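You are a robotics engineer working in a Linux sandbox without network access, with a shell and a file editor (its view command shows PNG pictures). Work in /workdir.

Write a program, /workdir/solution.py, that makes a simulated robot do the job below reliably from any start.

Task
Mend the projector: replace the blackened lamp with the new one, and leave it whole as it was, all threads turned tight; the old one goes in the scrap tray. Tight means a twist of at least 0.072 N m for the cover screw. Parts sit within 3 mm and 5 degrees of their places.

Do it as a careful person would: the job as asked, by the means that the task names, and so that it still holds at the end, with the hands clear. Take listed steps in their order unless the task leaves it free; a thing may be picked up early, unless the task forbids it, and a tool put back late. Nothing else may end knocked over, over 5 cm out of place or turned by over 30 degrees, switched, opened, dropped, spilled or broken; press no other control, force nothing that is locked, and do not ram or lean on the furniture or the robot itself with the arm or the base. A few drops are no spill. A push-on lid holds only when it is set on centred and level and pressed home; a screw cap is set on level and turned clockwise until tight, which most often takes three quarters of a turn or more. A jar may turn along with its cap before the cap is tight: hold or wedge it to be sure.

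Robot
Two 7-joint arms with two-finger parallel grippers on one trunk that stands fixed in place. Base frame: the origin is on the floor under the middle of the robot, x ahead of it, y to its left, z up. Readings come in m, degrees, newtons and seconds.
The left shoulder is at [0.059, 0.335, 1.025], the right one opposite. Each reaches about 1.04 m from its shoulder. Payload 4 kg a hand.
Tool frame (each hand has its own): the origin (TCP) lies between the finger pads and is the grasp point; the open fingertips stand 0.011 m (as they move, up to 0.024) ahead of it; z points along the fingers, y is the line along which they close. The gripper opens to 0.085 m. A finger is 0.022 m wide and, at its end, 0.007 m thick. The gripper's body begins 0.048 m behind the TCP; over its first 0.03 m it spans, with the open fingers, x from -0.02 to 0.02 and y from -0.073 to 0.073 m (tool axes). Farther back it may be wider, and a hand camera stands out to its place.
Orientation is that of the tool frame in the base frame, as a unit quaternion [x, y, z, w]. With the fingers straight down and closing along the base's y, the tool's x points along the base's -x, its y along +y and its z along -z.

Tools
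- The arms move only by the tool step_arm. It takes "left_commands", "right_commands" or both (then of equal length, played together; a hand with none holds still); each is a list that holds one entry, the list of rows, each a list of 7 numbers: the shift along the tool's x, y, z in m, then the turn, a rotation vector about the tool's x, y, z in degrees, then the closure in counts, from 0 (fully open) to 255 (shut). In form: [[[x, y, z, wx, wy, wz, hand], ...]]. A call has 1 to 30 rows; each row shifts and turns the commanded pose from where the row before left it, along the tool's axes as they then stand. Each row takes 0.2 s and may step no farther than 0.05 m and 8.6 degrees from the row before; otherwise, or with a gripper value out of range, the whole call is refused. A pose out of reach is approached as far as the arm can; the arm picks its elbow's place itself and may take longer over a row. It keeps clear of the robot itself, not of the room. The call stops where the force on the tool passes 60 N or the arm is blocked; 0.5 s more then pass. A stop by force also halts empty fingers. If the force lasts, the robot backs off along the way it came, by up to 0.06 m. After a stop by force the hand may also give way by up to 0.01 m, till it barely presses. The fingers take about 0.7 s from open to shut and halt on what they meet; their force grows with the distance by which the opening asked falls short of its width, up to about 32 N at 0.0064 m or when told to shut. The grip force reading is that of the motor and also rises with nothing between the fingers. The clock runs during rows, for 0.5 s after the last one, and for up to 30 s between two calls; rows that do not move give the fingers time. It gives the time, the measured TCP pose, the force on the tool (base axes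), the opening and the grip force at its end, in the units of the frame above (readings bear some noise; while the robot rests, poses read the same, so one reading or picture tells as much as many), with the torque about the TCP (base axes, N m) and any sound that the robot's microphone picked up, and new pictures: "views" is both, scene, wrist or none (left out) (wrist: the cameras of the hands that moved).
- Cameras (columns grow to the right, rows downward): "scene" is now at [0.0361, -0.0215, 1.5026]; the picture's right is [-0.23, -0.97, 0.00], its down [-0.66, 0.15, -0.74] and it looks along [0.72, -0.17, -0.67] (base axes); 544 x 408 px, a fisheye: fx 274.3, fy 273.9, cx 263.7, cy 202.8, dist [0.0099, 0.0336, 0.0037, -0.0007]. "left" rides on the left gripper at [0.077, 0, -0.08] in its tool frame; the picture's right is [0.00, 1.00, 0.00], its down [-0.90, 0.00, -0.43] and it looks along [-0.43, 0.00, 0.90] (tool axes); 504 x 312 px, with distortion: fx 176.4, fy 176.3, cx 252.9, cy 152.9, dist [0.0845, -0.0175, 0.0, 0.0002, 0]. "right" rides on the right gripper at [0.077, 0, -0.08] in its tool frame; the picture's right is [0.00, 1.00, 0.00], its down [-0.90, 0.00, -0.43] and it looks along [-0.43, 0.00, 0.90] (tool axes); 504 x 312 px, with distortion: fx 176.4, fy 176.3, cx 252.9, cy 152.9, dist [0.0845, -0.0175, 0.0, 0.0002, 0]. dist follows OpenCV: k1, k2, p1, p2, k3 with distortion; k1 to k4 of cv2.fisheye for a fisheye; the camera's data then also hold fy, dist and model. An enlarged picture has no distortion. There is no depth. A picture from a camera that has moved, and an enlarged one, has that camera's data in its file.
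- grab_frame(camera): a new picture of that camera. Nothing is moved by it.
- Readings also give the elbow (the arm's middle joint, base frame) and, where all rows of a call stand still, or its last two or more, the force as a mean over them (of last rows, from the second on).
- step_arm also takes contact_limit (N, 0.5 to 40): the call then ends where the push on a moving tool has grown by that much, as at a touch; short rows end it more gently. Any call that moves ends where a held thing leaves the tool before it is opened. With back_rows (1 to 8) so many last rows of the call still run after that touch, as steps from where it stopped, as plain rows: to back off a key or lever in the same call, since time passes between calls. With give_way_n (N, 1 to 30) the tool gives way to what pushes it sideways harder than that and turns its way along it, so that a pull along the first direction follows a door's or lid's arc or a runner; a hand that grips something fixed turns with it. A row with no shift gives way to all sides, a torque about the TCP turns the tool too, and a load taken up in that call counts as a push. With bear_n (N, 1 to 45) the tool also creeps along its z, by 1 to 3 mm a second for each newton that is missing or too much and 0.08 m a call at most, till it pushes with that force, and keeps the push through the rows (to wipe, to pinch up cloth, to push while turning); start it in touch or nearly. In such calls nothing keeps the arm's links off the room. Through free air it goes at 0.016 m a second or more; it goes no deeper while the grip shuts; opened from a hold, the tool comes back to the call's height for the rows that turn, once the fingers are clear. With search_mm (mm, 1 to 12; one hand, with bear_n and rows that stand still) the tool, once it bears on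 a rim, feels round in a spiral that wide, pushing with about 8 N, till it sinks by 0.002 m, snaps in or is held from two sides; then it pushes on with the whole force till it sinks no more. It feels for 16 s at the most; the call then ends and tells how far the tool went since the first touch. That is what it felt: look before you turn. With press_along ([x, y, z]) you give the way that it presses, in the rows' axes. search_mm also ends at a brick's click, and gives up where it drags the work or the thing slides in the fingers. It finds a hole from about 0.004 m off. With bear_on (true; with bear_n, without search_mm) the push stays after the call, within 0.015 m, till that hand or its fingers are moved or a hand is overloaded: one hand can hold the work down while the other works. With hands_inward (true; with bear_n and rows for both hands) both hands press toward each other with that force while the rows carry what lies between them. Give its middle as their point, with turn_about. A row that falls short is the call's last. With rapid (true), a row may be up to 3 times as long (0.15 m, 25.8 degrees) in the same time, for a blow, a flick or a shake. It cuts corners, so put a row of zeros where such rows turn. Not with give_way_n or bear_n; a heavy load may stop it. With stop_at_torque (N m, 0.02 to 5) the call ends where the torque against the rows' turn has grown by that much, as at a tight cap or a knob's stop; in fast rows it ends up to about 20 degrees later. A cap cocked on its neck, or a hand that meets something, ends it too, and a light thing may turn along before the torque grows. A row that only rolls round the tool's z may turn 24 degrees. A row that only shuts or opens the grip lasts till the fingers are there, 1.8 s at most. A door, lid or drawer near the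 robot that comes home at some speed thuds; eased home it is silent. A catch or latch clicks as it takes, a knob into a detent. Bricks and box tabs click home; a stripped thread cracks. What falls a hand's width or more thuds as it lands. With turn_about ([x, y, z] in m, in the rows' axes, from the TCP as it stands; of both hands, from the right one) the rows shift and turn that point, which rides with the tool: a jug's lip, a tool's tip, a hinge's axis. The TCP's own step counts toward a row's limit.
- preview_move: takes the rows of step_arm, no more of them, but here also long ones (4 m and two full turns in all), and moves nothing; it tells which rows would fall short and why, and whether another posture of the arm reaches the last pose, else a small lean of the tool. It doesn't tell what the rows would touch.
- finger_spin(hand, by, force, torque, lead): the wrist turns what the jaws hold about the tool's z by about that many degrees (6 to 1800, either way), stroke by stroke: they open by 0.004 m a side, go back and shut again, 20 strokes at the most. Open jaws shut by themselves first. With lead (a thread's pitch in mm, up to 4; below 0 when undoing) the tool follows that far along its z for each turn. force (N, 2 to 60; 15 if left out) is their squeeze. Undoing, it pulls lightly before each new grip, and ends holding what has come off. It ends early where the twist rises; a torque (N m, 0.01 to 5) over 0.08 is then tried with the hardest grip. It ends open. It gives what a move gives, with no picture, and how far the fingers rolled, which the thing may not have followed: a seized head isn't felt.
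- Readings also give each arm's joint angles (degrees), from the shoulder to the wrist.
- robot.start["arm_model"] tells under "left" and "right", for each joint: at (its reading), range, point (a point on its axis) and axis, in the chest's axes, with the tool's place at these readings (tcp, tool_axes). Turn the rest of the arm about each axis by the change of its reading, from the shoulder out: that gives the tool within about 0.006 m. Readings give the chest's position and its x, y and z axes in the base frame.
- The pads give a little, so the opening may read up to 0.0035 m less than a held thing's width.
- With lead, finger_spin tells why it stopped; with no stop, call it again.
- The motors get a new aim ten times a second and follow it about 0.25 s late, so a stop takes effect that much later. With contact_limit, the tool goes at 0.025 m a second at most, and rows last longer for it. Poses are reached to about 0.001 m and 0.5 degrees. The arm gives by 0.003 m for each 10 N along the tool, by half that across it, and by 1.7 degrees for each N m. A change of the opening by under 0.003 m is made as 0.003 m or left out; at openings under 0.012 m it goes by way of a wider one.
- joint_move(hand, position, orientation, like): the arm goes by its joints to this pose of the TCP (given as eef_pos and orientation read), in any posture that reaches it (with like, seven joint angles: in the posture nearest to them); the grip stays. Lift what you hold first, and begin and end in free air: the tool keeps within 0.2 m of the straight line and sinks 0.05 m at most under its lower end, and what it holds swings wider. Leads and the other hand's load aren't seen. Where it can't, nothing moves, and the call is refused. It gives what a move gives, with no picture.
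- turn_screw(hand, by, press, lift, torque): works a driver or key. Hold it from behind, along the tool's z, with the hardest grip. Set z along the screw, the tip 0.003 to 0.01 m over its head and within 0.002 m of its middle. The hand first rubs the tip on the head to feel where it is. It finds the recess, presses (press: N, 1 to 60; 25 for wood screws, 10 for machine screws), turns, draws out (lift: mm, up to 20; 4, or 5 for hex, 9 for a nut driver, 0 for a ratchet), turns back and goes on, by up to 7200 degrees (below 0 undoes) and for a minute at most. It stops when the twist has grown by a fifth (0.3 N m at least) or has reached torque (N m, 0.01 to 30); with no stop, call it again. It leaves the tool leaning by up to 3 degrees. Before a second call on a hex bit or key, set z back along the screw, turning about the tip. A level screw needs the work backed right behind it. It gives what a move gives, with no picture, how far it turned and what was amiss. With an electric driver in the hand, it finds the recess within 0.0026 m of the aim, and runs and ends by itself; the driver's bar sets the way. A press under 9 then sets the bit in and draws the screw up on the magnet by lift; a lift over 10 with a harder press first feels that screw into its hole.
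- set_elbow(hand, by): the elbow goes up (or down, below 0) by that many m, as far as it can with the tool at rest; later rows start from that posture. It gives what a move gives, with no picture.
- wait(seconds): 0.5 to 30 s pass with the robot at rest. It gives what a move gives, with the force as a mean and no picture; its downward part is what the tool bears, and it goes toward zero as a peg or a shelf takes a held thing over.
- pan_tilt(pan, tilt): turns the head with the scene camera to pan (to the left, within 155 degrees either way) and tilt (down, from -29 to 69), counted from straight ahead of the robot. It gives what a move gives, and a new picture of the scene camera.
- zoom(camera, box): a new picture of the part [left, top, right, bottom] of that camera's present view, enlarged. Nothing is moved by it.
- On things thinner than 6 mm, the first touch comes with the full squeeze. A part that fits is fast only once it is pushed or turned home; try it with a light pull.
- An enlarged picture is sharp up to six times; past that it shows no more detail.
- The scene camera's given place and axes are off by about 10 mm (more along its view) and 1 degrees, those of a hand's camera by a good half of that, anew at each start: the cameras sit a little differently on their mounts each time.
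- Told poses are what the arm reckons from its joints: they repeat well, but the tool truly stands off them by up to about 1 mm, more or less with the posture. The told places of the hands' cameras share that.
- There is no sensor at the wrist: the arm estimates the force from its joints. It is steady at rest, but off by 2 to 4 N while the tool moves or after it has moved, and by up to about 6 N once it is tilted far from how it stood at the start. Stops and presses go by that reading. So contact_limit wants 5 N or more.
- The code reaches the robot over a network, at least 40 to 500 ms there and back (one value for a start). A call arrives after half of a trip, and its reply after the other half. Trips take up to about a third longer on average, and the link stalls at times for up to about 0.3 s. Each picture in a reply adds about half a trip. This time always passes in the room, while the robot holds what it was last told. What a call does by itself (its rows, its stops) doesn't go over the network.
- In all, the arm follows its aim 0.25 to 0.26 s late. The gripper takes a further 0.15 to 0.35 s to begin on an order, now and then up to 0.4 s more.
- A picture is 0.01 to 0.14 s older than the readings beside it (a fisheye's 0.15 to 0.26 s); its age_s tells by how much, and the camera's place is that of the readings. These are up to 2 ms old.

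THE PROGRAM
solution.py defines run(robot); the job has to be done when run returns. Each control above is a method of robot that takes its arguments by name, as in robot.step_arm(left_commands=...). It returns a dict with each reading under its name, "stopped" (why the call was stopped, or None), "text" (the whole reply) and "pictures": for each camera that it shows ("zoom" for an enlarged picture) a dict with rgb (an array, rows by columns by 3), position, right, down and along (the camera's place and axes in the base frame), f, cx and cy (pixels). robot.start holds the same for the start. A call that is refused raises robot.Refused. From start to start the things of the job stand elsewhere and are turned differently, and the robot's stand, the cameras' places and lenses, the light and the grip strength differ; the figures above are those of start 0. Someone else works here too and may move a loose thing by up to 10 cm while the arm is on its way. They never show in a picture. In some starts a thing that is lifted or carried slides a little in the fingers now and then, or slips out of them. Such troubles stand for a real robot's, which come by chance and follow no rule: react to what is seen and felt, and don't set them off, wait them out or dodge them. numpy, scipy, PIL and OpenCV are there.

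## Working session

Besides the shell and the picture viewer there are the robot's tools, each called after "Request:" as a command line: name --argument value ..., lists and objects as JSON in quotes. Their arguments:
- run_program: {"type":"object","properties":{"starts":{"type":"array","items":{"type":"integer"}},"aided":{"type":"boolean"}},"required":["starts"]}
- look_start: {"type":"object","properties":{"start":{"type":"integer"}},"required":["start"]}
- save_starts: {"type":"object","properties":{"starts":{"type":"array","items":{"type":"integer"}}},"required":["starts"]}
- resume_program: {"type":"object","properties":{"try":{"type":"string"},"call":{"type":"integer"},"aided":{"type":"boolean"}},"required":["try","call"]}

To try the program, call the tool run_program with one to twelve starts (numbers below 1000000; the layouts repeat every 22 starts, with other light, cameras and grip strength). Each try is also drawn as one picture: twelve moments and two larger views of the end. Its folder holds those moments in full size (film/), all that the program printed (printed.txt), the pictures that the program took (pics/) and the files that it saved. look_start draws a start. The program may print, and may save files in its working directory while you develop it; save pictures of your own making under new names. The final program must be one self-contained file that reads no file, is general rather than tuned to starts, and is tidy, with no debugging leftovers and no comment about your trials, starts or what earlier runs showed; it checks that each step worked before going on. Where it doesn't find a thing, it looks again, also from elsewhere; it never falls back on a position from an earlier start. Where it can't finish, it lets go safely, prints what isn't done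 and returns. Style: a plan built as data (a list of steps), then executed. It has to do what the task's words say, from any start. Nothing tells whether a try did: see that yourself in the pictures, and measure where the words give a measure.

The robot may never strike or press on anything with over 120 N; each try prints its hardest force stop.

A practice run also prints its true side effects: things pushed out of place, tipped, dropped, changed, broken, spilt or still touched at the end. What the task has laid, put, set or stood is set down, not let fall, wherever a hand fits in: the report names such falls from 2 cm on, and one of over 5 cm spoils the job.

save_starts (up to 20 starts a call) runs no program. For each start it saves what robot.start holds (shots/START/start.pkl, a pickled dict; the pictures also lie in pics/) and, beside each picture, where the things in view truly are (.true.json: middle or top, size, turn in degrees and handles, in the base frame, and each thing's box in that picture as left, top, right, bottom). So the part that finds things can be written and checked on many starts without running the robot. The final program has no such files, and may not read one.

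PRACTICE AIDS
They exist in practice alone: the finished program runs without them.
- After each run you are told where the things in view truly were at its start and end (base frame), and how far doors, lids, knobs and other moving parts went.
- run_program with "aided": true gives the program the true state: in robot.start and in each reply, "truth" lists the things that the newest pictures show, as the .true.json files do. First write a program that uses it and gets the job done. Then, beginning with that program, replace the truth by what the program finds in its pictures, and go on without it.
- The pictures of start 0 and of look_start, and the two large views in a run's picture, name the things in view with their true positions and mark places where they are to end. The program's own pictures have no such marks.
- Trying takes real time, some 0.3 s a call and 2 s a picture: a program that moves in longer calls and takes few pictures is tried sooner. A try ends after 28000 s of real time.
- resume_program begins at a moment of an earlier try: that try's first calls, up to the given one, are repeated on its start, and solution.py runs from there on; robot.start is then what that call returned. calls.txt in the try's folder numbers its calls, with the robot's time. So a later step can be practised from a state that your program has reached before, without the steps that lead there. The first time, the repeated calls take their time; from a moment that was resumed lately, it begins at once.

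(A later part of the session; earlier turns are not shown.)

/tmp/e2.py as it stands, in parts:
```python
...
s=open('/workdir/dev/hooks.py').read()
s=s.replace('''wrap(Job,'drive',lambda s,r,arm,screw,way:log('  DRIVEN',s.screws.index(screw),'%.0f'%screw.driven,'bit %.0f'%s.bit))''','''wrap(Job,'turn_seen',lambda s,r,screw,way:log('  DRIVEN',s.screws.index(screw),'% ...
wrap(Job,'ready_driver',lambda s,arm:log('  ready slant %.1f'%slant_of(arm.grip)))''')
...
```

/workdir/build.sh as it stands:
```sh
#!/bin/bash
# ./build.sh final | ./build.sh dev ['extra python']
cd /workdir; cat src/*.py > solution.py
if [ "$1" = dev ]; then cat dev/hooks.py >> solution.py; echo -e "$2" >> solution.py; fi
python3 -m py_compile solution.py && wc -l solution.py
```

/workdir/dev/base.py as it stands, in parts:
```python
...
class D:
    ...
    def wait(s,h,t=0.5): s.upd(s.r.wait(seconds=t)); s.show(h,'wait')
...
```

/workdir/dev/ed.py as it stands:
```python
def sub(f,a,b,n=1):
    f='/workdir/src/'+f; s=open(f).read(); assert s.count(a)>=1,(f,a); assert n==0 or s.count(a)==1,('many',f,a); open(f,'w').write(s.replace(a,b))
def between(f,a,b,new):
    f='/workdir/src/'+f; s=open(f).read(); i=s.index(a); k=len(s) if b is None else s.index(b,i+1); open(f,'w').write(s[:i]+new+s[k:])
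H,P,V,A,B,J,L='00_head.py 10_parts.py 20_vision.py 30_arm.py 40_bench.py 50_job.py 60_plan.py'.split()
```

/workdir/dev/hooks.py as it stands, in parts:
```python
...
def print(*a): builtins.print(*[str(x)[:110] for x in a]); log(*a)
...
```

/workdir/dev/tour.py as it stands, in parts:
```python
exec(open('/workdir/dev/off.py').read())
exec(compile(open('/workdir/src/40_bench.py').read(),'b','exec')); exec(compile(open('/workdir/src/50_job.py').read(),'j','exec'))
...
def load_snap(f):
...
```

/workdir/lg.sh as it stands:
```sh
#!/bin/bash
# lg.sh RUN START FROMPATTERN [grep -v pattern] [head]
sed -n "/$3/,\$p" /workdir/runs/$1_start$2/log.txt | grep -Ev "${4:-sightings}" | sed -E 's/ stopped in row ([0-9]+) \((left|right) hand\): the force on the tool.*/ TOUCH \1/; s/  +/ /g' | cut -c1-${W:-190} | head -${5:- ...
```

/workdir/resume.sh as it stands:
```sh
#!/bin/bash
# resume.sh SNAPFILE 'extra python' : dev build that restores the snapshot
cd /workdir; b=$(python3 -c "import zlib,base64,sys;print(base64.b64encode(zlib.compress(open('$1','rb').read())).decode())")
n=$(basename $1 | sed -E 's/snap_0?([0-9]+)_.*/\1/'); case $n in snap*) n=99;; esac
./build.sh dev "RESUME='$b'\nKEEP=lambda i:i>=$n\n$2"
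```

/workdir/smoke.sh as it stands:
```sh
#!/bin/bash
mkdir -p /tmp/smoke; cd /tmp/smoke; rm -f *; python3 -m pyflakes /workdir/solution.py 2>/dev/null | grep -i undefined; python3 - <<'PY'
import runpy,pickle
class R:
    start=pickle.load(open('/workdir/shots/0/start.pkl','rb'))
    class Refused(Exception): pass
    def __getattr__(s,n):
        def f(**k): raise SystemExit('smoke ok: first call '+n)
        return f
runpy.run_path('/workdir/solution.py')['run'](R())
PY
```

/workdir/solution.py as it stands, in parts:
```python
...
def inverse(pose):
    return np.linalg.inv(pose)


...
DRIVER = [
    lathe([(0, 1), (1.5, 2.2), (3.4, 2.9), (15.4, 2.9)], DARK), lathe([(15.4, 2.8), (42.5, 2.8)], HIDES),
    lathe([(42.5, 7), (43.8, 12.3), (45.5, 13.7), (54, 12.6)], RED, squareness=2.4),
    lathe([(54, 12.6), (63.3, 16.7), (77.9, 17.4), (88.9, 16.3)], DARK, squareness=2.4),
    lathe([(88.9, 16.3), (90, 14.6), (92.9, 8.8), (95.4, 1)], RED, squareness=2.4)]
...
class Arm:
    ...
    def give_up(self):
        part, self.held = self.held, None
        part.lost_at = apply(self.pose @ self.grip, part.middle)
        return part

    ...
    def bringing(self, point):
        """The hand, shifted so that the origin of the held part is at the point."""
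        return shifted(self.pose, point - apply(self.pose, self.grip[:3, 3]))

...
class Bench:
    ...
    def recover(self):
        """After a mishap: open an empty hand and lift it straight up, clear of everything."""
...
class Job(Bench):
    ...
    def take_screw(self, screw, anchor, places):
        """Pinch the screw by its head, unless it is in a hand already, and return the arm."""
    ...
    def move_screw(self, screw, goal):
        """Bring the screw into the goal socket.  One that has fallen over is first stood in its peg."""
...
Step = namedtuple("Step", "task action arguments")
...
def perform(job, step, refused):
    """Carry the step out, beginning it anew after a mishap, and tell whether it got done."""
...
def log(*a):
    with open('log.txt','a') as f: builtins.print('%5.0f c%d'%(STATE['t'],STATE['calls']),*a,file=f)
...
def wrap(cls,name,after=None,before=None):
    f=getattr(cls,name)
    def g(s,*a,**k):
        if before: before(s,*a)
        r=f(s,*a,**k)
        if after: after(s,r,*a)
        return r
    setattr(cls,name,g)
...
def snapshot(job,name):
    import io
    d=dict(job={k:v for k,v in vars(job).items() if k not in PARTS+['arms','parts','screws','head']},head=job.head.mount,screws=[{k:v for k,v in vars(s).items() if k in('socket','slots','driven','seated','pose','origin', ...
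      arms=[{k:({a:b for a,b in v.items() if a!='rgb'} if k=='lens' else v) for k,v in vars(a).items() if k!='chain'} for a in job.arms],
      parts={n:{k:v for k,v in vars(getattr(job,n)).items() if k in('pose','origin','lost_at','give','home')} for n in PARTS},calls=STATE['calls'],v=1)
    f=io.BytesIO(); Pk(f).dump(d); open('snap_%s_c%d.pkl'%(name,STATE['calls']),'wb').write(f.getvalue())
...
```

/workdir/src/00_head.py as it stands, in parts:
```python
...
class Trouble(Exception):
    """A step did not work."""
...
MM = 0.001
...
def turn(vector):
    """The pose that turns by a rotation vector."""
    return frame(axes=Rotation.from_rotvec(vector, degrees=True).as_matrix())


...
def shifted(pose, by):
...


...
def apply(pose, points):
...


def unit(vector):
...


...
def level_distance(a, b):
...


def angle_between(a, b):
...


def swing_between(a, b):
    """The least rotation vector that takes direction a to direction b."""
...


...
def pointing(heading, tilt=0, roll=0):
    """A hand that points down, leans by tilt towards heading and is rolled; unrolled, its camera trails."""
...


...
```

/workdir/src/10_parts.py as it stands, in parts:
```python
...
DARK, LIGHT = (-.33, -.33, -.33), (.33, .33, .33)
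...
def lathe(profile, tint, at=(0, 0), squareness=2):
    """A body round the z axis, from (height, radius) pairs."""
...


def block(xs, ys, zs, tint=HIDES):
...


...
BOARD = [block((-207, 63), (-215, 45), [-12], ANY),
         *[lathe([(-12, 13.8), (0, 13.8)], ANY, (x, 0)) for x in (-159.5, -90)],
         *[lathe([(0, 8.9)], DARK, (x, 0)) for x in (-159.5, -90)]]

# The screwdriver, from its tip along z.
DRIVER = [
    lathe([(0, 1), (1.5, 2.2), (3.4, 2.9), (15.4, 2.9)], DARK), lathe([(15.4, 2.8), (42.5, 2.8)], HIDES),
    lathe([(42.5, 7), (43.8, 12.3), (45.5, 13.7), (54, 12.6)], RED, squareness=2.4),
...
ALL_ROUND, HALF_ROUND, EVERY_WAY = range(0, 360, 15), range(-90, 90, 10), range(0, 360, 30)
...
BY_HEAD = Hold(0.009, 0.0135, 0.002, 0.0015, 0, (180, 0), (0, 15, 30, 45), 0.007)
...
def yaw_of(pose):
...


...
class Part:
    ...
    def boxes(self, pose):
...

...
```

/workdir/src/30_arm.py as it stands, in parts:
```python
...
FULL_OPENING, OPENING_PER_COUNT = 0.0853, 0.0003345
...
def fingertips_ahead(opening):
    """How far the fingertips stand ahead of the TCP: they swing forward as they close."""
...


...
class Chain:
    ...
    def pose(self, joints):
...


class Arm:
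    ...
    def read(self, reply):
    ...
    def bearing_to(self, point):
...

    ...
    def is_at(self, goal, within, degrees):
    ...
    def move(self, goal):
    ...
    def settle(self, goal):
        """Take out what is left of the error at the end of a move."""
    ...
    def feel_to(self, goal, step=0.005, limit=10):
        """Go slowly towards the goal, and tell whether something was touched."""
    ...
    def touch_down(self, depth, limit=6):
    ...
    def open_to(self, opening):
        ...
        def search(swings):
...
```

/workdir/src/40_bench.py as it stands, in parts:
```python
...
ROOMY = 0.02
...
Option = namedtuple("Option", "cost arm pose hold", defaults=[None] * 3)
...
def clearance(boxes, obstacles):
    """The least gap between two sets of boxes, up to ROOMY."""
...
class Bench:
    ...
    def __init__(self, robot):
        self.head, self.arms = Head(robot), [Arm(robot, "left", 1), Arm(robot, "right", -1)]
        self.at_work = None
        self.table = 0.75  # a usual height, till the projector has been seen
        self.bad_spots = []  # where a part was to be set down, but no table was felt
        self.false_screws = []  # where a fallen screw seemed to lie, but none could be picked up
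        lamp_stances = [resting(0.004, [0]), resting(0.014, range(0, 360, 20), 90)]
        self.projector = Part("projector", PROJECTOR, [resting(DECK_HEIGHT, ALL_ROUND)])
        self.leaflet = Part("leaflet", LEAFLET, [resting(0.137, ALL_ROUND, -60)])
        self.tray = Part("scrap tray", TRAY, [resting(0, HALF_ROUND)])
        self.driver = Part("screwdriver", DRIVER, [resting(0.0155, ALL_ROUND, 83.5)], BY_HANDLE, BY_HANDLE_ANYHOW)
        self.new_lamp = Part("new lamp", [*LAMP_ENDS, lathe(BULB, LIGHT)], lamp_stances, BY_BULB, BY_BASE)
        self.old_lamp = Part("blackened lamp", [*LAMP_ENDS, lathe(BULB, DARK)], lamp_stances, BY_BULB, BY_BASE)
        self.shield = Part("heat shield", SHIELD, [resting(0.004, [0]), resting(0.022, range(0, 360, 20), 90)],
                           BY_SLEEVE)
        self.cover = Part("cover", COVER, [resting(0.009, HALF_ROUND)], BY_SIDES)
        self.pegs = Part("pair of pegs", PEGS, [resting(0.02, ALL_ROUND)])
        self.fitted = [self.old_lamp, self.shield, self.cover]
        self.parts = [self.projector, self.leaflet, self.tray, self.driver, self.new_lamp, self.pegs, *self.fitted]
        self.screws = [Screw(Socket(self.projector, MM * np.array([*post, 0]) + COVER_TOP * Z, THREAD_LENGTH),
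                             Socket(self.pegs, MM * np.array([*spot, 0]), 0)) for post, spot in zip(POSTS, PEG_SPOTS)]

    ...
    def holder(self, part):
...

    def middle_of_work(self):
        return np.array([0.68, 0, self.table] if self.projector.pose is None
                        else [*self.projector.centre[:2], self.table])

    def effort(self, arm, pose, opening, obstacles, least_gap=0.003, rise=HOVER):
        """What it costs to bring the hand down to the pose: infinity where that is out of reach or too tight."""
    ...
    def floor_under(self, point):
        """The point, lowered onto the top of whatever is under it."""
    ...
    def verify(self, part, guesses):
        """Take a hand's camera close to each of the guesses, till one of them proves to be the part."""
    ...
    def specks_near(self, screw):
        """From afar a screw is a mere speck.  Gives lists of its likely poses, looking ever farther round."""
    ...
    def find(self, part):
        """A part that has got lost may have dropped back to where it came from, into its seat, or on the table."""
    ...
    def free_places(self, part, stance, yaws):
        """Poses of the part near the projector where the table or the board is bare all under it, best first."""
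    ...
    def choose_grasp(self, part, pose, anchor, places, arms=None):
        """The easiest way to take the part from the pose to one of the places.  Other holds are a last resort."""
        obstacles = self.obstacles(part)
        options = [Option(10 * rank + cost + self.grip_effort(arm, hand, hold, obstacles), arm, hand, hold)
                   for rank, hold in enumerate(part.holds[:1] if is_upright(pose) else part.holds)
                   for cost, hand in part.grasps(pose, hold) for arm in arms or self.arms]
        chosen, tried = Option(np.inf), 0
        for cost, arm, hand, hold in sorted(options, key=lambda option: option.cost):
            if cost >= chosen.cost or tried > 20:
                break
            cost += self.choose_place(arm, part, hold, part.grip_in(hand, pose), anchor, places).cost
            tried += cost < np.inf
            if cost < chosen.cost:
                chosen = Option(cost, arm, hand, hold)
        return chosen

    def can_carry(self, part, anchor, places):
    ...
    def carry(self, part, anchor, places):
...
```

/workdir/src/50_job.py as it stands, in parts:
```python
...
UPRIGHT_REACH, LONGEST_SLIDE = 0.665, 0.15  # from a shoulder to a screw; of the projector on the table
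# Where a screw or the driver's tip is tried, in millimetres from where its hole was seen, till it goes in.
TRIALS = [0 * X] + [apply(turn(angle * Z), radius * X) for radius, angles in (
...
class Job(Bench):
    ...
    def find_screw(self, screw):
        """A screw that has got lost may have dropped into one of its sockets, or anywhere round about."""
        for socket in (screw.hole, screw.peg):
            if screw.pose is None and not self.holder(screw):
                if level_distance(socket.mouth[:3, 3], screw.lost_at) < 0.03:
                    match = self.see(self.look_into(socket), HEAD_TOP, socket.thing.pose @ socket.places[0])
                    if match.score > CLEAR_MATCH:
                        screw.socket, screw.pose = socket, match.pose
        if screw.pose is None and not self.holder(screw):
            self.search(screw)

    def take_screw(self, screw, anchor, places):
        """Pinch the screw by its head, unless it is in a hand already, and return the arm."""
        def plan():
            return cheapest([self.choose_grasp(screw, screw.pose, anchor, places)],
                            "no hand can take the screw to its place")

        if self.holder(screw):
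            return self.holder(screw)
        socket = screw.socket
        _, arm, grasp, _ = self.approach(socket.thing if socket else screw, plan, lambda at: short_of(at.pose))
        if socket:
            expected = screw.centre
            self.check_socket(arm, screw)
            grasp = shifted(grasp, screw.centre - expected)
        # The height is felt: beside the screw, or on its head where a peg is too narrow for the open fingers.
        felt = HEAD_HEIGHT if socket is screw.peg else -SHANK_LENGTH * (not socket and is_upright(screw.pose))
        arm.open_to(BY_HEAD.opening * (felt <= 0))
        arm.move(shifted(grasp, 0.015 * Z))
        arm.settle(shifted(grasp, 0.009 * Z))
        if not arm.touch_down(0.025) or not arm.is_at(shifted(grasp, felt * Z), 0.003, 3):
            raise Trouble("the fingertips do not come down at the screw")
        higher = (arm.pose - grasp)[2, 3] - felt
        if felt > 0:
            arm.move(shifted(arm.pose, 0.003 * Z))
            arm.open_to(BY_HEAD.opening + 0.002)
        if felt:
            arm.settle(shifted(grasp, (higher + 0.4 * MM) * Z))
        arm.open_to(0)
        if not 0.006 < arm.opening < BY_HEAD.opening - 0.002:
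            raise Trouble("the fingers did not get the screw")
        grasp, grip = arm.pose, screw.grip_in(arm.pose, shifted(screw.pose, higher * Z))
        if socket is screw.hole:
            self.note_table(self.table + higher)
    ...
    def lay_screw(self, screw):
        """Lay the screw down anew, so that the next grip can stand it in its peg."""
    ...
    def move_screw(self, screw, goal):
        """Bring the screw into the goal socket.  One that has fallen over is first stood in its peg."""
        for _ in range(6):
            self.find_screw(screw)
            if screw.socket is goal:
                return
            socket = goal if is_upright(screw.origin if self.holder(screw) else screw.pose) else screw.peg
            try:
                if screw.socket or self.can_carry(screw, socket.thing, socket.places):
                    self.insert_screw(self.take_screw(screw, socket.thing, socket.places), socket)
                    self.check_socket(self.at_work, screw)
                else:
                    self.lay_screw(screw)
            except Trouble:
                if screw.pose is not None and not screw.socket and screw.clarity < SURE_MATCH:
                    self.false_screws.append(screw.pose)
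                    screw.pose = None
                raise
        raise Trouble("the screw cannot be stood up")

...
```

View /workdir/pics/m.png

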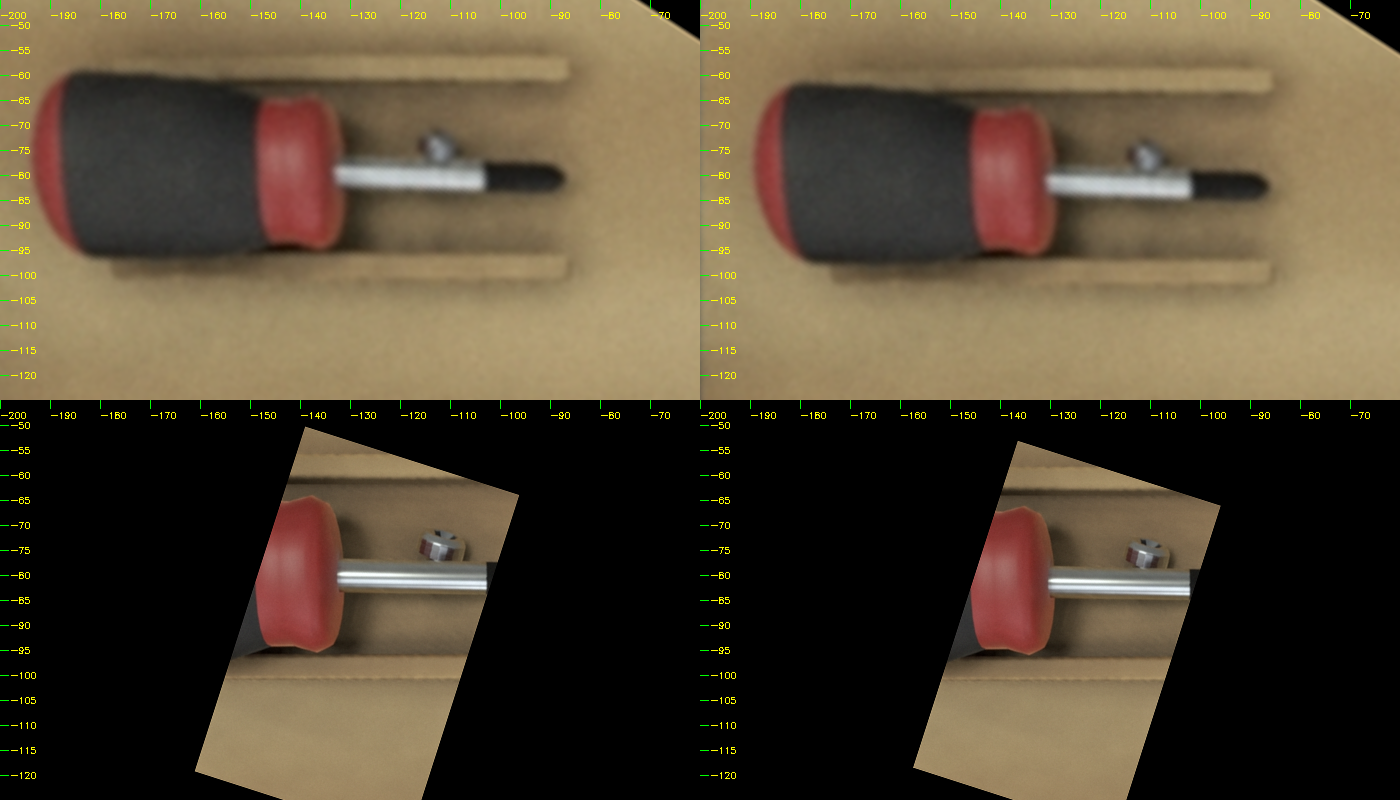

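```bash
cd /workdir; python3 - <<'EOF'
import sys; sys.path.insert(0,'/workdir/dev')
from ed import *
sub(P,'''         *[lathe([(0, 8.9)], DARK, (x, 0)) for x in (-159.5, -90)]]
''','''         *[lathe([(0, 8.9)], DARK, (x, 0)) for x in (-159.5, -90)]]
# What a fallen screw may lie against: the board, its two lamp holders and the rails of the screwdriver's cradle.
FIXTURES = [block((-207, 63), (-215, 45), (-20, -12)), *BOARD[1:3],
            *[block((-175, -85), (y - 2, y + 2), (-12, -2)) for y in (-99, -61)]]
''')
sub(B,'''    def middle_of_work(self):''','''    def obstacles_at(self, part, pose):
        """What the fingers have to mind at the part.  For a fallen screw they go right down, so low things count."""
        if part not in self.screws or part.socket:
            return self.obstacles(part)
        low = apply(self.pegs.pose, [shape.box for shape in FIXTURES])
        return np.vstack([self.obstacles(), low[low[:, -1, 2] > apply(pose, part.middle)[2]] + 0.005 * Z])

    def middle_of_work(self):''')
sub(B,'''        obstacles = self.obstacles(part)
        options = [Option(10 * rank''','''        obstacles = self.obstacles_at(part, pose)
        options = [Option(10 * rank''')
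sub(B,'''        self.cover = Part("cover"''','''        self.shield.least_match = 0.7  # its outline is so plain that other things come near it
        self.cover = Part("cover"''')
sub(J,'''        if screw.pose is None and not self.holder(screw):
            self.search(screw)

''','''        if screw.pose is None and not self.holder(screw):
            if not self.verify(screw, next(self.specks_near(screw), [])):
                self.move_driver_from(screw.lost_at, 0.13)
                self.search(screw)

    def move_driver_from(self, point, radius):
        """Lay the driver elsewhere if it is within radius of the point, and tell whether that was done."""
        driver = self.driver
        self.find(driver)
        if not self.holder(driver) and level_distance(driver.centre, point) > radius:
            return False
        places = [place for place in self.free_places(driver, driver.stances[0], EVERY_WAY)
                  if level_distance(apply(place, driver.middle), point) > 0.14]
        if not self.can_carry(driver, None, places):
            return False
        self.carry(driver, None, places)
        return True

    def nudge_screw(self, screw):
        """Push the screw along with the shut fingertips, to where they have room to grip it."""
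        def options(arm, heading, sign, tilt, aside):
            hand = turn(swing_between(-Z, pointing(arm.bearing_to(spot), tilt)[:3, 2])) @ pointing(heading)
            along = sign * unit(hand[:3, 1] * [1, 1, 0])
            hand = shifted(hand, spot - 0.018 * along + apply(hand, [aside, 0, -fingertips_ahead(0)]))
            for push in np.outer(np.arange(0, 0.11, 0.012), along):
                cost = self.effort(arm, shifted(hand, push + BY_HEAD.touch * Z), 0, obstacles, 0.0015)
                if cost == np.inf or self.floor_under(spot + 1.2 * push)[2] != spot[2]:
                    return
                room = clearance(screw.boxes(shifted(screw.pose, push - 0.005 * along)), obstacles)
                if push @ along > 0.02 and level_distance(spot + push, 0) > min(level_distance(spot, 0), SAFE_INSIDE):
                    yield Option(cost + 20 * push @ along + 300 * (ROOMY - room + abs(aside)), arm, (hand, push))

        spot, obstacles = self.floor_under(screw.centre), self.obstacles_at(screw, screw.pose)
        ways = product(self.arms, yaw_of(self.pegs.pose) + np.array(ALL_ROUND), (1, -1), (0, 10), (0, 0.006, -0.006))
        _, arm, (hand, push), _ = cheapest((one for way in ways for one in options(*way)), "no way to get at the screw")
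        self.go(arm, shifted(hand, 0.045 * Z))
        arm.open_to(0)
        arm.feel_to(shifted(hand, 0.018 * Z))
        arm.settle(shifted(hand, 0.015 * Z))
        if not arm.touch_down(0.02) or not arm.is_at(hand, 0.006, 3):
            raise Trouble("the fingertips do not come down beside the screw")
        screw.lost_at, screw.pose = screw.centre + push, None
        arm.move(shifted(arm.pose, 0.002 * Z))
        arm.feel_to(shifted(arm.pose, push), 0.002)
        arm.feel_to(shifted(arm.pose, 0.045 * Z - 0.004 * unit(push)))
        arm.open_to(FULL_OPENING)

''')
sub(J,'''        for _ in range(6):
            self.find_screw(screw)''','''        for _ in range(9):
            self.find_screw(screw)''')
sub(J,'''                else:
                    self.lay_screw(screw)
''','''                elif self.holder(screw) or self.can_carry(screw, None, [screw.pose]):
                    self.lay_screw(screw)
                elif not self.move_driver_from(screw.centre, 0.07):
                    self.nudge_screw(screw)
''')
sub(J,'''# Where a screw or the driver's tip is tried''','''SAFE_INSIDE = 0.56  # from the robot: that is well inside the table's near edge
# Where a screw or the driver's tip is tried''')
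EOF
cat > dev/nu1.py <<'EOF'
exec(open('/workdir/dev/tour.py').read())
j=load_snap('/workdir/runs/076_start116/snap_trouble_c680.pkl'); Pg=j.pegs.pose; s=j.screws[0]; j.driver.pose=shifted(j.driver.pose,[0,-.3,0])
for c in j.screws:
    if c.socket: c.pose=c.socket.thing.pose@c.socket.places[0]
class Stop(Exception): pass
def go(arm,pose): raise Stop(arm.name,pose)
j.go=go
_ch=cheapest
def cheapest(o,t):
    global LAST; LAST=_ch(o,t); return LAST
for x,y,yaw in [(-111,-75,90),(-111,-68,0),(-150,-80,0),(-150,-92,45),(-130,-69,90),(-130,-55,0),(-90,-19,0),(-10,-5,90),(-130,-105,0),(-212,-100,90),(-130,-130,0)]:
    spot=j.floor_under(apply(Pg,MM*np.array([x,y,0]))); s.pose=s.places([spot],s.ON_ITS_SIDE,[yaw_of(Pg)+yaw])[0]; s.socket=None
    t=time.time(); a=j.can_carry(s,j.pegs,s.peg.places); b=j.can_carry(s,None,[s.pose]); r=''
    if not b:
        try: j.nudge_screw(s)
        except Stop as e: r='%s cost %.1f push %s tilt %.0f'%(e.args[0],LAST.cost,(Pg[:3,:3].T@LAST.pose[1]*1000).round(),angle_between(LAST.pose[0][:3,2],-Z))
        except Trouble as e: r=e
    print(x,y,yaw,a,b,r,'%.1fs'%(time.time()-t),flush=True)
EOF
python3 dev/nu1.py
```

```text
-111 -75 90 False True  0.1s
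-111 -68 0 False False no way to get at the screw 0.5s
-150 -80 0 True True  0.2s
-150 -92 45 False False no way to get at the screw 0.7s
-130 -69 90 False False no way to get at the screw 0.5s
-130 -55 0 False False no way to get at the screw 0.6s
-90 -19 0 False False no way to get at the screw 0.5s
-10 -5 90 False False no way to get at the screw 0.4s
-130 -105 0 False False no way to get at the screw 0.7s
-212 -100 90 False False no way to get at the screw 1.5s
-130 -130 0 True True  0.4s
```

```bash
cd /workdir; python3 - <<'EOF'
import sys; sys.path.insert(0,'/workdir/dev')
from ed import *
sub(J,'''        ways = product(self.arms, yaw_of(self.pegs.pose) + np.array(ALL_ROUND), (1, -1), (0, 10), (0, 0.006, -0.006))
''','''        ways = product(self.arms, yaw_of(self.pegs.pose) + np.array(ALL_ROUND), (1, -1), (0, 10),
                       MM * np.array([0, 5, -5, 8, -8, 11, -11]))
''')
sub(J,'''0, obstacles, 0.0015)
                if cost''','''0, obstacles, MM)
                if cost''')
EOF
python3 dev/nu1.py
```

```text
-111 -75 90 False True  0.1s
-111 -68 0 False False right cost 4.1 push [84.  0.  0.] tilt 10 1.2s
-150 -80 0 True True  0.2s
-150 -92 45 False False right cost 5.6 push [108.  -0.   0.] tilt 0 1.8s
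-130 -69 90 False False right cost 4.3 push [96.  0.  0.] tilt 10 1.2s
-130 -55 0 False False right cost 5.3 push [96.  0.  0.] tilt 10 1.4s
-90 -19 0 False False right cost 4.7 push [ 70. -18.   0.] tilt 10 1.2s
-10 -5 90 False False right cost 3.5 push [ -0. -48.   0.] tilt 10 1.0s
-130 -105 0 False False right cost 5.2 push [96.  0.  0.] tilt 10 1.6s
-212 -100 90 False False no way to get at the screw 3.1s
-130 -130 0 True True  0.4s
```

```bash
cd /workdir; cat > dev/x13.py <<'EOF'
wrap(Job,'nudge_screw',lambda s,r,screw:log('  NUDGED to',apply(inverse(s.pegs.pose),screw.lost_at)),lambda s,screw:log('  NUDGE from',apply(inverse(s.pegs.pose),screw.centre)))
wrap(Job,'move_driver_from',lambda s,r,*a:log('  DRIVER MOVED',r))
def EXPERIMENT(job):
    s=job.screws[0]
    def back():
        def act(job):
            try: job.move_screw(s,s.peg)
            except Trouble as e: log('TROUBLE',e,[f.name for f in traceback.extract_tb(e.__traceback__) if f.name!='g'][1:]); snapshot(job,'trouble'); raise
        return perform(job,Step('back',act,()),job.arms[0].robot.Refused)
    job.recover(); snapshot(job,'dropped')
    if not back(): return
    for k,(x,y) in enumerate(SPOTS):
        log('DROP',k); snapshot(job,'drop')
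        try:
            arm=job.take_screw(s,job.projector,s.hole.places)
            p=apply(job.pegs.pose,MM*np.array([x,y,8])); job.go(arm,shifted(arm.bringing(p),.02*Z)); arm.move(arm.bringing(p))
            arm.give_up(); arm.open_to(.02); arm.read(arm.robot.wait(seconds=1))
        except Trouble as e: log('TROUBLE',e)
        log('DROPPED at',s.lost_at); job.recover(); snapshot(job,'dropped')
        if not back(): log('FAILED'); return
        log('RECOVERED')
EOF
./resume.sh runs/076_start116/snap_trouble_c680.pkl 'KEEP=lambda i:False; ATTEMPTS=3; SPOTS=[(-130,-69),(-120,-92),(-130,-53)]'; cat dev/x13.py >> solution.py; ./smoke.sh
```

```text
2426 solution.py
smoke ok: first call pan_tilt
```

Request:
resume_program --try "076_start116" --call 680 --aided true

```text
start 116: the program ran to its end; ended at 2185 s after 560 calls; force stops 0; side effects: none; picture: runs/077_start116/film.png
truly, at the start (base frame, m): projector middle [0.696, 0.137, 0.81], turned -116.0 degrees; lamp middle [0.73, -0.056, 0.776], turned 50.0 degrees; lamp cover middle [0.67, 0.084, 0.843], turned -116.0 degrees; scrap tray top [0.724, 0.367, 0.744], turned -107.0 degrees
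truly, at the end (base frame, m): projector middle [0.616, 0.093, 0.81], turned -118.0 degrees; lamp cover middle [0.589, 0.04, 0.843], turned -117.0 degrees; cover screw middle [0.766, -0.214, 0.759], turned -96.0 degrees; cover screw middle [0.768, -0.259, 0.759], turned -20.0 degrees; blackened lamp middle [0.725, 0.367, 0.772], turned -108.0 degrees; scrap tray top [0.724, 0.367, 0.744], turned -107.0 degrees; projector board middle [0.679, -0.168, 0.75], turned -87.0 degrees; stubby screwdriver middle [0.573, 0.536, 0.756], turned 88.0 degrees; scrap tray middle [0.724, 0.367, 0.752], turned -107.0 degrees; projector leaflet middle [0.966, 0.078, 0.873], turned -87.0 degrees
The projector is mended.
```

```bash
cd /workdir; W=170 ./lg.sh 077 116 'c68' 'sightings|ELBOW|specks|score 0\.[0-4]|plan |pair of pegs' 110
```

```text
 1231 c681 The projector is mended.
 1308 c732 examine right cover screw v019 score 0.52 [ 0.5958 -0.0327 0.7523] d 0.16 tilt 68 axis 56 true []
 1316 c737 spots v021 185 [(0.57, 0.53), (0.61, 0.56), (0.62, -0.18), (0.65, 0.57), (0.68, -0.38), (0.64, -0.22), (0.57, 0.49), (0.57, 0.32), (0.62, -0.38), (0.58, -0.38)
 1324 c740 examine left screwdriver v022 score 0.68 [ 0.681 -0.1492 0.7554] d 0.20 err [ 0.3 0.8 -0.4] yaw 93.3/-89.0 tilt 83.5/20
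 1347 c755 taken screwdriver w 0.0355 g 21.1 j [19.5, 62.6, -18.2, 42.4, -2.4, 65.4, 60.8]
 1347 c756 grip screwdriver v023 sc 0.89 moved [ 0.5 1.4 -0.2] turn [-0.4 -0.2 0.7] w 0.0355 new err [ 0.1 0.3 -0.2] yaw 92.6/-90.0 tilt 83.4/19
 1360 c763 grip screwdriver v024 sc 0.84 moved [-0.1 -0. 0. ] turn [-0.1 -0.2 0.2] w 0.0355 new err [-1.1 -0.1 0. ] yaw -90.1/88.0 tilt 83.5/19
 1378 c770 left 30 {'contact_limit': 6} [0.5705, 0.5005, 0.7705] F [3.1, 0.7, -0.1] T 0.2 w 0.0355 g 20.6 j [5, 50, 19, 92, 11, 38, -92] TOUCH 30
 1385 c775 examine left screwdriver v025 score 0.89 [0.5715 0.5824 0.749 ] d 0.21 err [-1.3 -0.7 1.2] yaw -89.8/88.0 tilt 83.5/22
 1385 c775 DRIVER MOVED True
 1414 c792 examine right cover screw v030 score 0.81 [ 0.6844 -0.1255 0.7523] d 0.15 tilt 68 axis -15 true [([-0.2, -1.1, -0.4], -84.0, 68)]
 1414 c793 examine right cover screw v031 score 0.81 [ 0.6843 -0.1256 0.7523] d 0.15 tilt 68 axis -15 true [([-0.3, -1.2, -0.4], -84.0, 68)]
 1422 c797 spots v032 168 [(0.68, -0.38), (0.57, 0.31), (0.62, -0.38), (0.58, -0.38), (0.57, 0.37), (0.72, 0.55), (0.72, -0.37), (0.54, 0.34), (0.54, -0.36), (0.56, 0.27)
 1464 c803 examine left cover screw v033 score 0.65 [ 0.6839 -0.125 0.7523] d 0.16 tilt 68 axis -18 true [([-0.7, -0.5, -0.4], -84.0, 68)]
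 1476 c810 left 26 {'contact_limit': 6} [0.6753, -0.128, 0.7744] F [0.2, 1.0, 1.9] T -0.07 w 0.0136 g 0.1 j [62, 65, 26, 73, 43, 18, -76] TOUCH 16
 1480 c812 pinched w 0.0088 g 20.8 left [ 0.6866 -0.1307 0.786 ] tilt 46 posture [ 0.608 63.503 72.416 32.677 88.767]
 1498 c818 left 30 {'contact_limit': 6} [0.5724, 0.367, 0.7666] F [2.6, 1.4, -0.5] T 0.26 w 0.0088 g 20.8 j [30, 56, 14, 98, 51, 47, -124] TOUCH 30
 1498 c818 screw at [] tilt 67.7
 1521 c834 examine left cover screw v038 score 0.70 [0.5714 0.3744 0.7443] d 0.15 tilt 68 axis 61 true [([-0.4, -1.0, -0.4], -5.0, 68)]
 1521 c835 examine left cover screw v039 score 0.71 [0.5708 0.3747 0.7443] d 0.15 tilt 68 axis 68 true [([-0.8, -0.8, -0.4], -5.0, 68)]
 1544 c850 examine left cover screw v045 score 0.52 [0.4574 0.2196 0.7443] d 0.16 tilt 68 axis -45 true []
 1561 c860 examine left cover screw v048 score 0.57 [0.3709 0.4465 0.7443] d 0.15 tilt 68 axis -47 true []
 1561 c861 examine left cover screw v049 score 0.56 [0.3734 0.4441 0.7443] d 0.16 tilt 68 axis -164 true []
 1578 c870 examine left cover screw v052 score 0.58 [0.4483 0.1876 0.7443] d 0.15 tilt 68 axis 170 true []
 1578 c871 examine left cover screw v053 score 0.59 [0.4481 0.1867 0.7443] d 0.15 tilt 68 axis 172 true []
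 1587 c875 examine left cover screw v054 score 0.56 [0.5711 0.3747 0.7443] d 0.14 tilt 68 axis 66 true [([-0.5, -0.7, -0.4], -5.0, 68)]
 1596 c879 left 26 {'contact_limit': 6} [0.5775, 0.383, 0.7651] F [0.7, 1.2, 0.5] T 0.05 w 0.0136 g 0.0 j [-3, 50, 2, 84, 1, 50, -65] TOUCH 14
 1600 c881 pinched w 0.0088 g 21.0 left [0.5814 0.3932 0.7772] tilt 6 posture [ 0.556 49.632 3.232 52.586 65.852]
 1613 c889 mouth v056 score 0.98 off [ 0.6 -1. 0. ] true []
 1621 c893 left 19 {'contact_limit': 6} [0.7648, -0.1945, 0.7792] F [-0.2, -0.1, 3.3] T -0.13 w 0.0088 g 20.9 j [15, 91, -25, 26, -53, 50, 104] TOUCH 13
 1621 c893 screw at [[1.5, -1.0, 2.2]] tilt 0.1
 1627 c899 head v058 score 0.84 off [-0. -1.3 0. ] true [([0.4, -0.5, 0.7], -129.0, 0)]
 1627 c899 DROP 0
 1646 c908 head v060 score 0.87 off [-0.4 -0.9 0. ] true [([0.5, -0.1, 0.7], -129.0, 0)]
 1658 c915 right 26 {'contact_limit': 6} [0.7664, -0.212, 0.7901] F [0.6, 1.2, 2.1] T 0.1 w 0.0 g 17.1 j [23, 59, 22, 65, -14, 41, -20] TOUCH 12
 1668 c923 pinched w 0.0088 g 20.9 right [ 0.7657 -0.213 0.7994] tilt 20 posture [ 0.627 57.3 14.313 42.431 -38.035]
 1677 c929 DROPPED at [ 0.6915 -0.1064 0.7673]
 1701 c945 examine right cover screw v065 score 0.72 [ 0.6944 -0.1051 0.7516] d 0.15 tilt 180 axis 0 true [([0.4, -0.1, 0.3], -135.0, 22)]
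 1701 c946 examine right cover screw v066 score 0.69 [ 0.6943 -0.1051 0.7516] d 0.15 tilt 180 axis 0 true [([0.3, -0.1, 0.3], -135.0, 22)]
 1748 c979 DRIVER MOVED False
 1748 c979 NUDGE from [-0.1312 -0.0659 -0.0068]
 1766 c986 right 21 {'contact_limit': 6} [0.6786, -0.0892, 0.7734] F [1.8, -0.2, 2.3] T 0.26 w 0.0 g 11.1 j [21, 57, -1, 68, 2, 45, -20] TOUCH 18
 1783 c991 NUDGED to [-0.0352 -0.0655 -0.0068]
 1800 c1003 examine right cover screw v085 score 0.92 [ 0.6952 -0.191 0.7523] d 0.15 tilt 68 axis -87 true [([-0.9, 0.6, -0.4], -56.0, 67)]
 1800 c1004 examine right cover screw v086 score 0.92 [ 0.6951 -0.191 0.7523] d 0.15 tilt 68 axis -86 true [([-1.1, 0.6, -0.4], -56.0, 67)]
 1808 c1008 examine right cover screw v087 score 0.62 [ 0.6952 -0.1913 0.7523] d 0.14 tilt 68 axis -85 true [([-0.9, 0.4, -0.4], -56.0, 67)]
 1820 c1015 right 26 {'contact_limit': 6} [0.6957, -0.2016, 0.7723] F [1.6, -0.2, 3.1] T 0.18 w 0.0131 g 0.2 j [18, 62, 17, 56, -17, 64, -88] TOUCH 15
 1824 c1017 pinched w 0.0091 g 20.7 right [ 0.6969 -0.2122 0.7846] tilt 0 posture [ 0.654 60.757 0.205 64.42 -96.586]
 1836 c1025 mouth v089 score 0.87 off [ 0.6 -0.3 0. ] true []
 1847 c1031 right 19 {'contact_limit': 6} [0.76, -0.2278, 0.7792] F [2.3, 0.2, -0.9] T 0.44 w 0.0091 g 20.4 j [-30, 78, -30, 70, -59, 47, 133] TOUCH 12
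 1847 c1031 screw at [[1.2, -0.5, 2.2]] tilt 0.6
 1853 c1037 head v091 score 0.89 off [ 1. -1.1 0. ] true [([0.4, 0.7, 0.7], 79.0, 0)]
 1853 c1037 RECOVERED
 1853 c1037 DROP 1
 1865 c1044 head v093 score 0.90 off [ 0.5 -2. 0. ] true [([0.6, 0.5, 0.7], 79.0, 0)]
 1874 c1048 right 26 {'contact_limit': 6} [0.7681, -0.2159, 0.7898] F [0.2, 0.4, 2.6] T 0.23 w 0.0 g 10.8 j [20, 58, 15, 65, -5, 40, -27] TOUCH 12
 1881 c1053 pinched w 0.0088 g 21.2 right [ 0.7675 -0.2158 0.7987] tilt 20 posture [ 0.63 57.726 14.419 43.279 -38.75 ]
 1890 c1059 DROPPED at [ 0.6691 -0.1204 0.7674]
 1915 c1075 examine right cover screw v098 score 0.93 [ 0.6689 -0.1204 0.7551] d 0.15 tilt 0 axis 0 true [([-0.1, -0.4, 0.3], 73.0, 0)]
 1915 c1076 examine right cover screw v099 score 0.93 [ 0.6689 -0.1204 0.7551] d 0.15 tilt 0 axis 0 true [([-0.1, -0.4, 0.3], 73.0, 0)]
 1918 c1078 examine right cover screw v100 score 0.91 [ 0.6689 -0.1205 0.7551] d 0.16 tilt 0 axis 0 true [([-0.1, -0.5, 0.3], 73.0, 0)]
 1931 c1085 right 26 {'contact_limit': 6} [0.6677, -0.1212, 0.7746] F [2.9, -0.6, 1.6] T 0.19 w 0.0141 g 0.0 j [32, 50, 14, 91, -2, 18, -23] TOUCH 22
 1938 c1090 TROUBLE the fingers did not get the screw ['move_screw', 'take_screw']
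 1952 c1099 examine right cover screw v102 score 0.93 [ 0.6794 -0.1149 0.7523] d 0.16 tilt 68 axis 98 true [([-0.3, -0.5, -0.4], -153.0, 68)]
 1952 c1100 examine right cover screw v103 score 0.92 [ 0.6794 -0.1148 0.7523] d 0.16 tilt 68 axis 99 true [([-0.3, -0.4, -0.4], -153.0, 68)]
 1952 c1100 TROUBLE no hand can take the screw to its place ['move_screw', 'take_screw', 'ap', 'approach', 'p', 'plan', 'cheapest']
 1958 c1102 DRIVER MOVED False
 1958 c1102 NUDGE from [-0.123 -0.0811 -0.0085]
 1976 c1111 right 21 {'contact_limit': 6} [0.6753, -0.0999, 0.7735] F [0.8, 2.2, 2.4] T 0.15 w 0.0 g 17.3 j [23, 56, 5, 70, -5, 45, -14] TOUCH 18
 1993 c1116 NUDGED to [-0.027 -0.0807 -0.0085]
 2010 c1128 examine right cover screw v108 score 0.92 [ 0.6908 -0.203 0.7523] d 0.15 tilt 68 axis 98 true [([-1.0, -0.6, -0.4], -152.0, 68)]
 2010 c1129 examine right cover screw v109 score 0.92 [ 0.6907 -0.203 0.7523] d 0.15 tilt 68 axis 98 true [([-1.0, -0.6, -0.4], -152.0, 68)]
 2021 c1134 examine right cover screw v110 score 0.69 [ 0.692 -0.2036 0.7523] d 0.14 tilt 68 axis 104 true [([0.4, -1.2, -0.4], -152.0, 68)]
 2034 c1141 right 26 {'contact_limit': 6} [0.6897, -0.1939, 0.7722] F [1.1, 0.0, 2.8] T 0.1 w 0.0131 g 0.2 j [8, 61, -9, 57, 9, 62, 87] TOUCH 15
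 2037 c1143 pinched w 0.0088 g 20.9 right [ 0.6879 -0.1828 0.7847] tilt 0 posture [ 0.65 60.104 0.34 63.26 90.501]
 2047 c1150 mouth v112 score 0.93 off [ 0.6 -0.2 0. ] true []
 2057 c1156 right 19 {'contact_limit': 6} [0.7595, -0.228, 0.7789] F [3.0, -1.4, -2.5] T 0.47 w 0.0088 g 21.2 j [-23, 75, -16, 71, -74, 55, 139] TOUCH 14
 2057 c1156 screw at [[1.1, -0.1, 2.2]] tilt 0.4
 2064 c1162 head v114 score 0.90 off [ 0.8 -0.4 0. ] true [([-0.1, 0.5, 0.7], -165.0, 0)]
 2064 c1162 RECOVERED
 2064 c1162 DROP 2
 2076 c1169 head v116 score 0.88 off [ 0.2 -1.4 0. ] true [([0.1, 0.4, 0.7], -165.0, 0)]
 2088 c1176 right 26 {'contact_limit': 6} [0.7678, -0.215, 0.79] F [2.0, 0.3, 1.7] T 0.17 w 0.0 g 11.1 j [23, 59, 22, 65, -13, 41, -21] TOUCH 13
 2099 c1184 pinched w 0.0088 g 20.1 right [ 0.7674 -0.2148 0.7996] tilt 20 posture [ 0.627 57.368 14.551 42.312 -38.675]
 2107 c1190 DROPPED at [ 0.7076 -0.1079 0.7666]
 2131 c1206 examine right cover screw v121 score 0.78 [ 0.7117 -0.1059 0.7523] d 0.15 tilt 68 axis 2 true [([-0.9, 0.1, -0.4], -145.0, 67)]
 2131 c1207 examine right cover screw v122 score 0.78 [ 0.7116 -0.1059 0.7523] d 0.15 tilt 68 axis 1 true [([-1.0, 0.0, -0.4], -145.0, 67)]
 2140 c1211 examine right cover screw v123 score 0.65 [ 0.7114 -0.1063 0.7523] d 0.14 tilt 68 axis -8 true [([-1.3, -0.1, -0.4], -145.0, 67)]
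 2152 c1218 right 26 {'contact_limit': 6} [0.7212, -0.1078, 0.7723] F [-0.3, -0.1, 2.6] T 0.19 w 0.0141 g 0.0 j [19, 70, 2, 36, -2, 74, -25] TOUCH 14
 2156 c1220 pinched w 0.0088 g 21.0 right [ 0.7327 -0.1092 0.784 ] tilt 0 posture [ 0.714 72.751 0.044 79.8 -25.955]
 2168 c1228 mouth v125 score 0.98 off [ 0.7 -0.3 0. ] true []
 2178 c1234 right 19 {'contact_limit': 6} [0.7598, -0.2269, 0.7795] F [3.2, -1.3, -0.9] T 0.64 w 0.0088 g 20.5 j [-19, 74, -8, 71, -80, 60, 140] TOUCH 12
 2178 c1234 screw at [[0.9, 0.4, 2.7]] tilt 0.2
 2184 c1240 head v127 score 0.89 off [1. 0. 0.] true [([-0.5, 0.5, 0.7], -96.0, 0)]
 2184 c1240 RECOVERED
 2184 c1240 END elbow out 0.18 y 0.61 real 1626 rss 215
```

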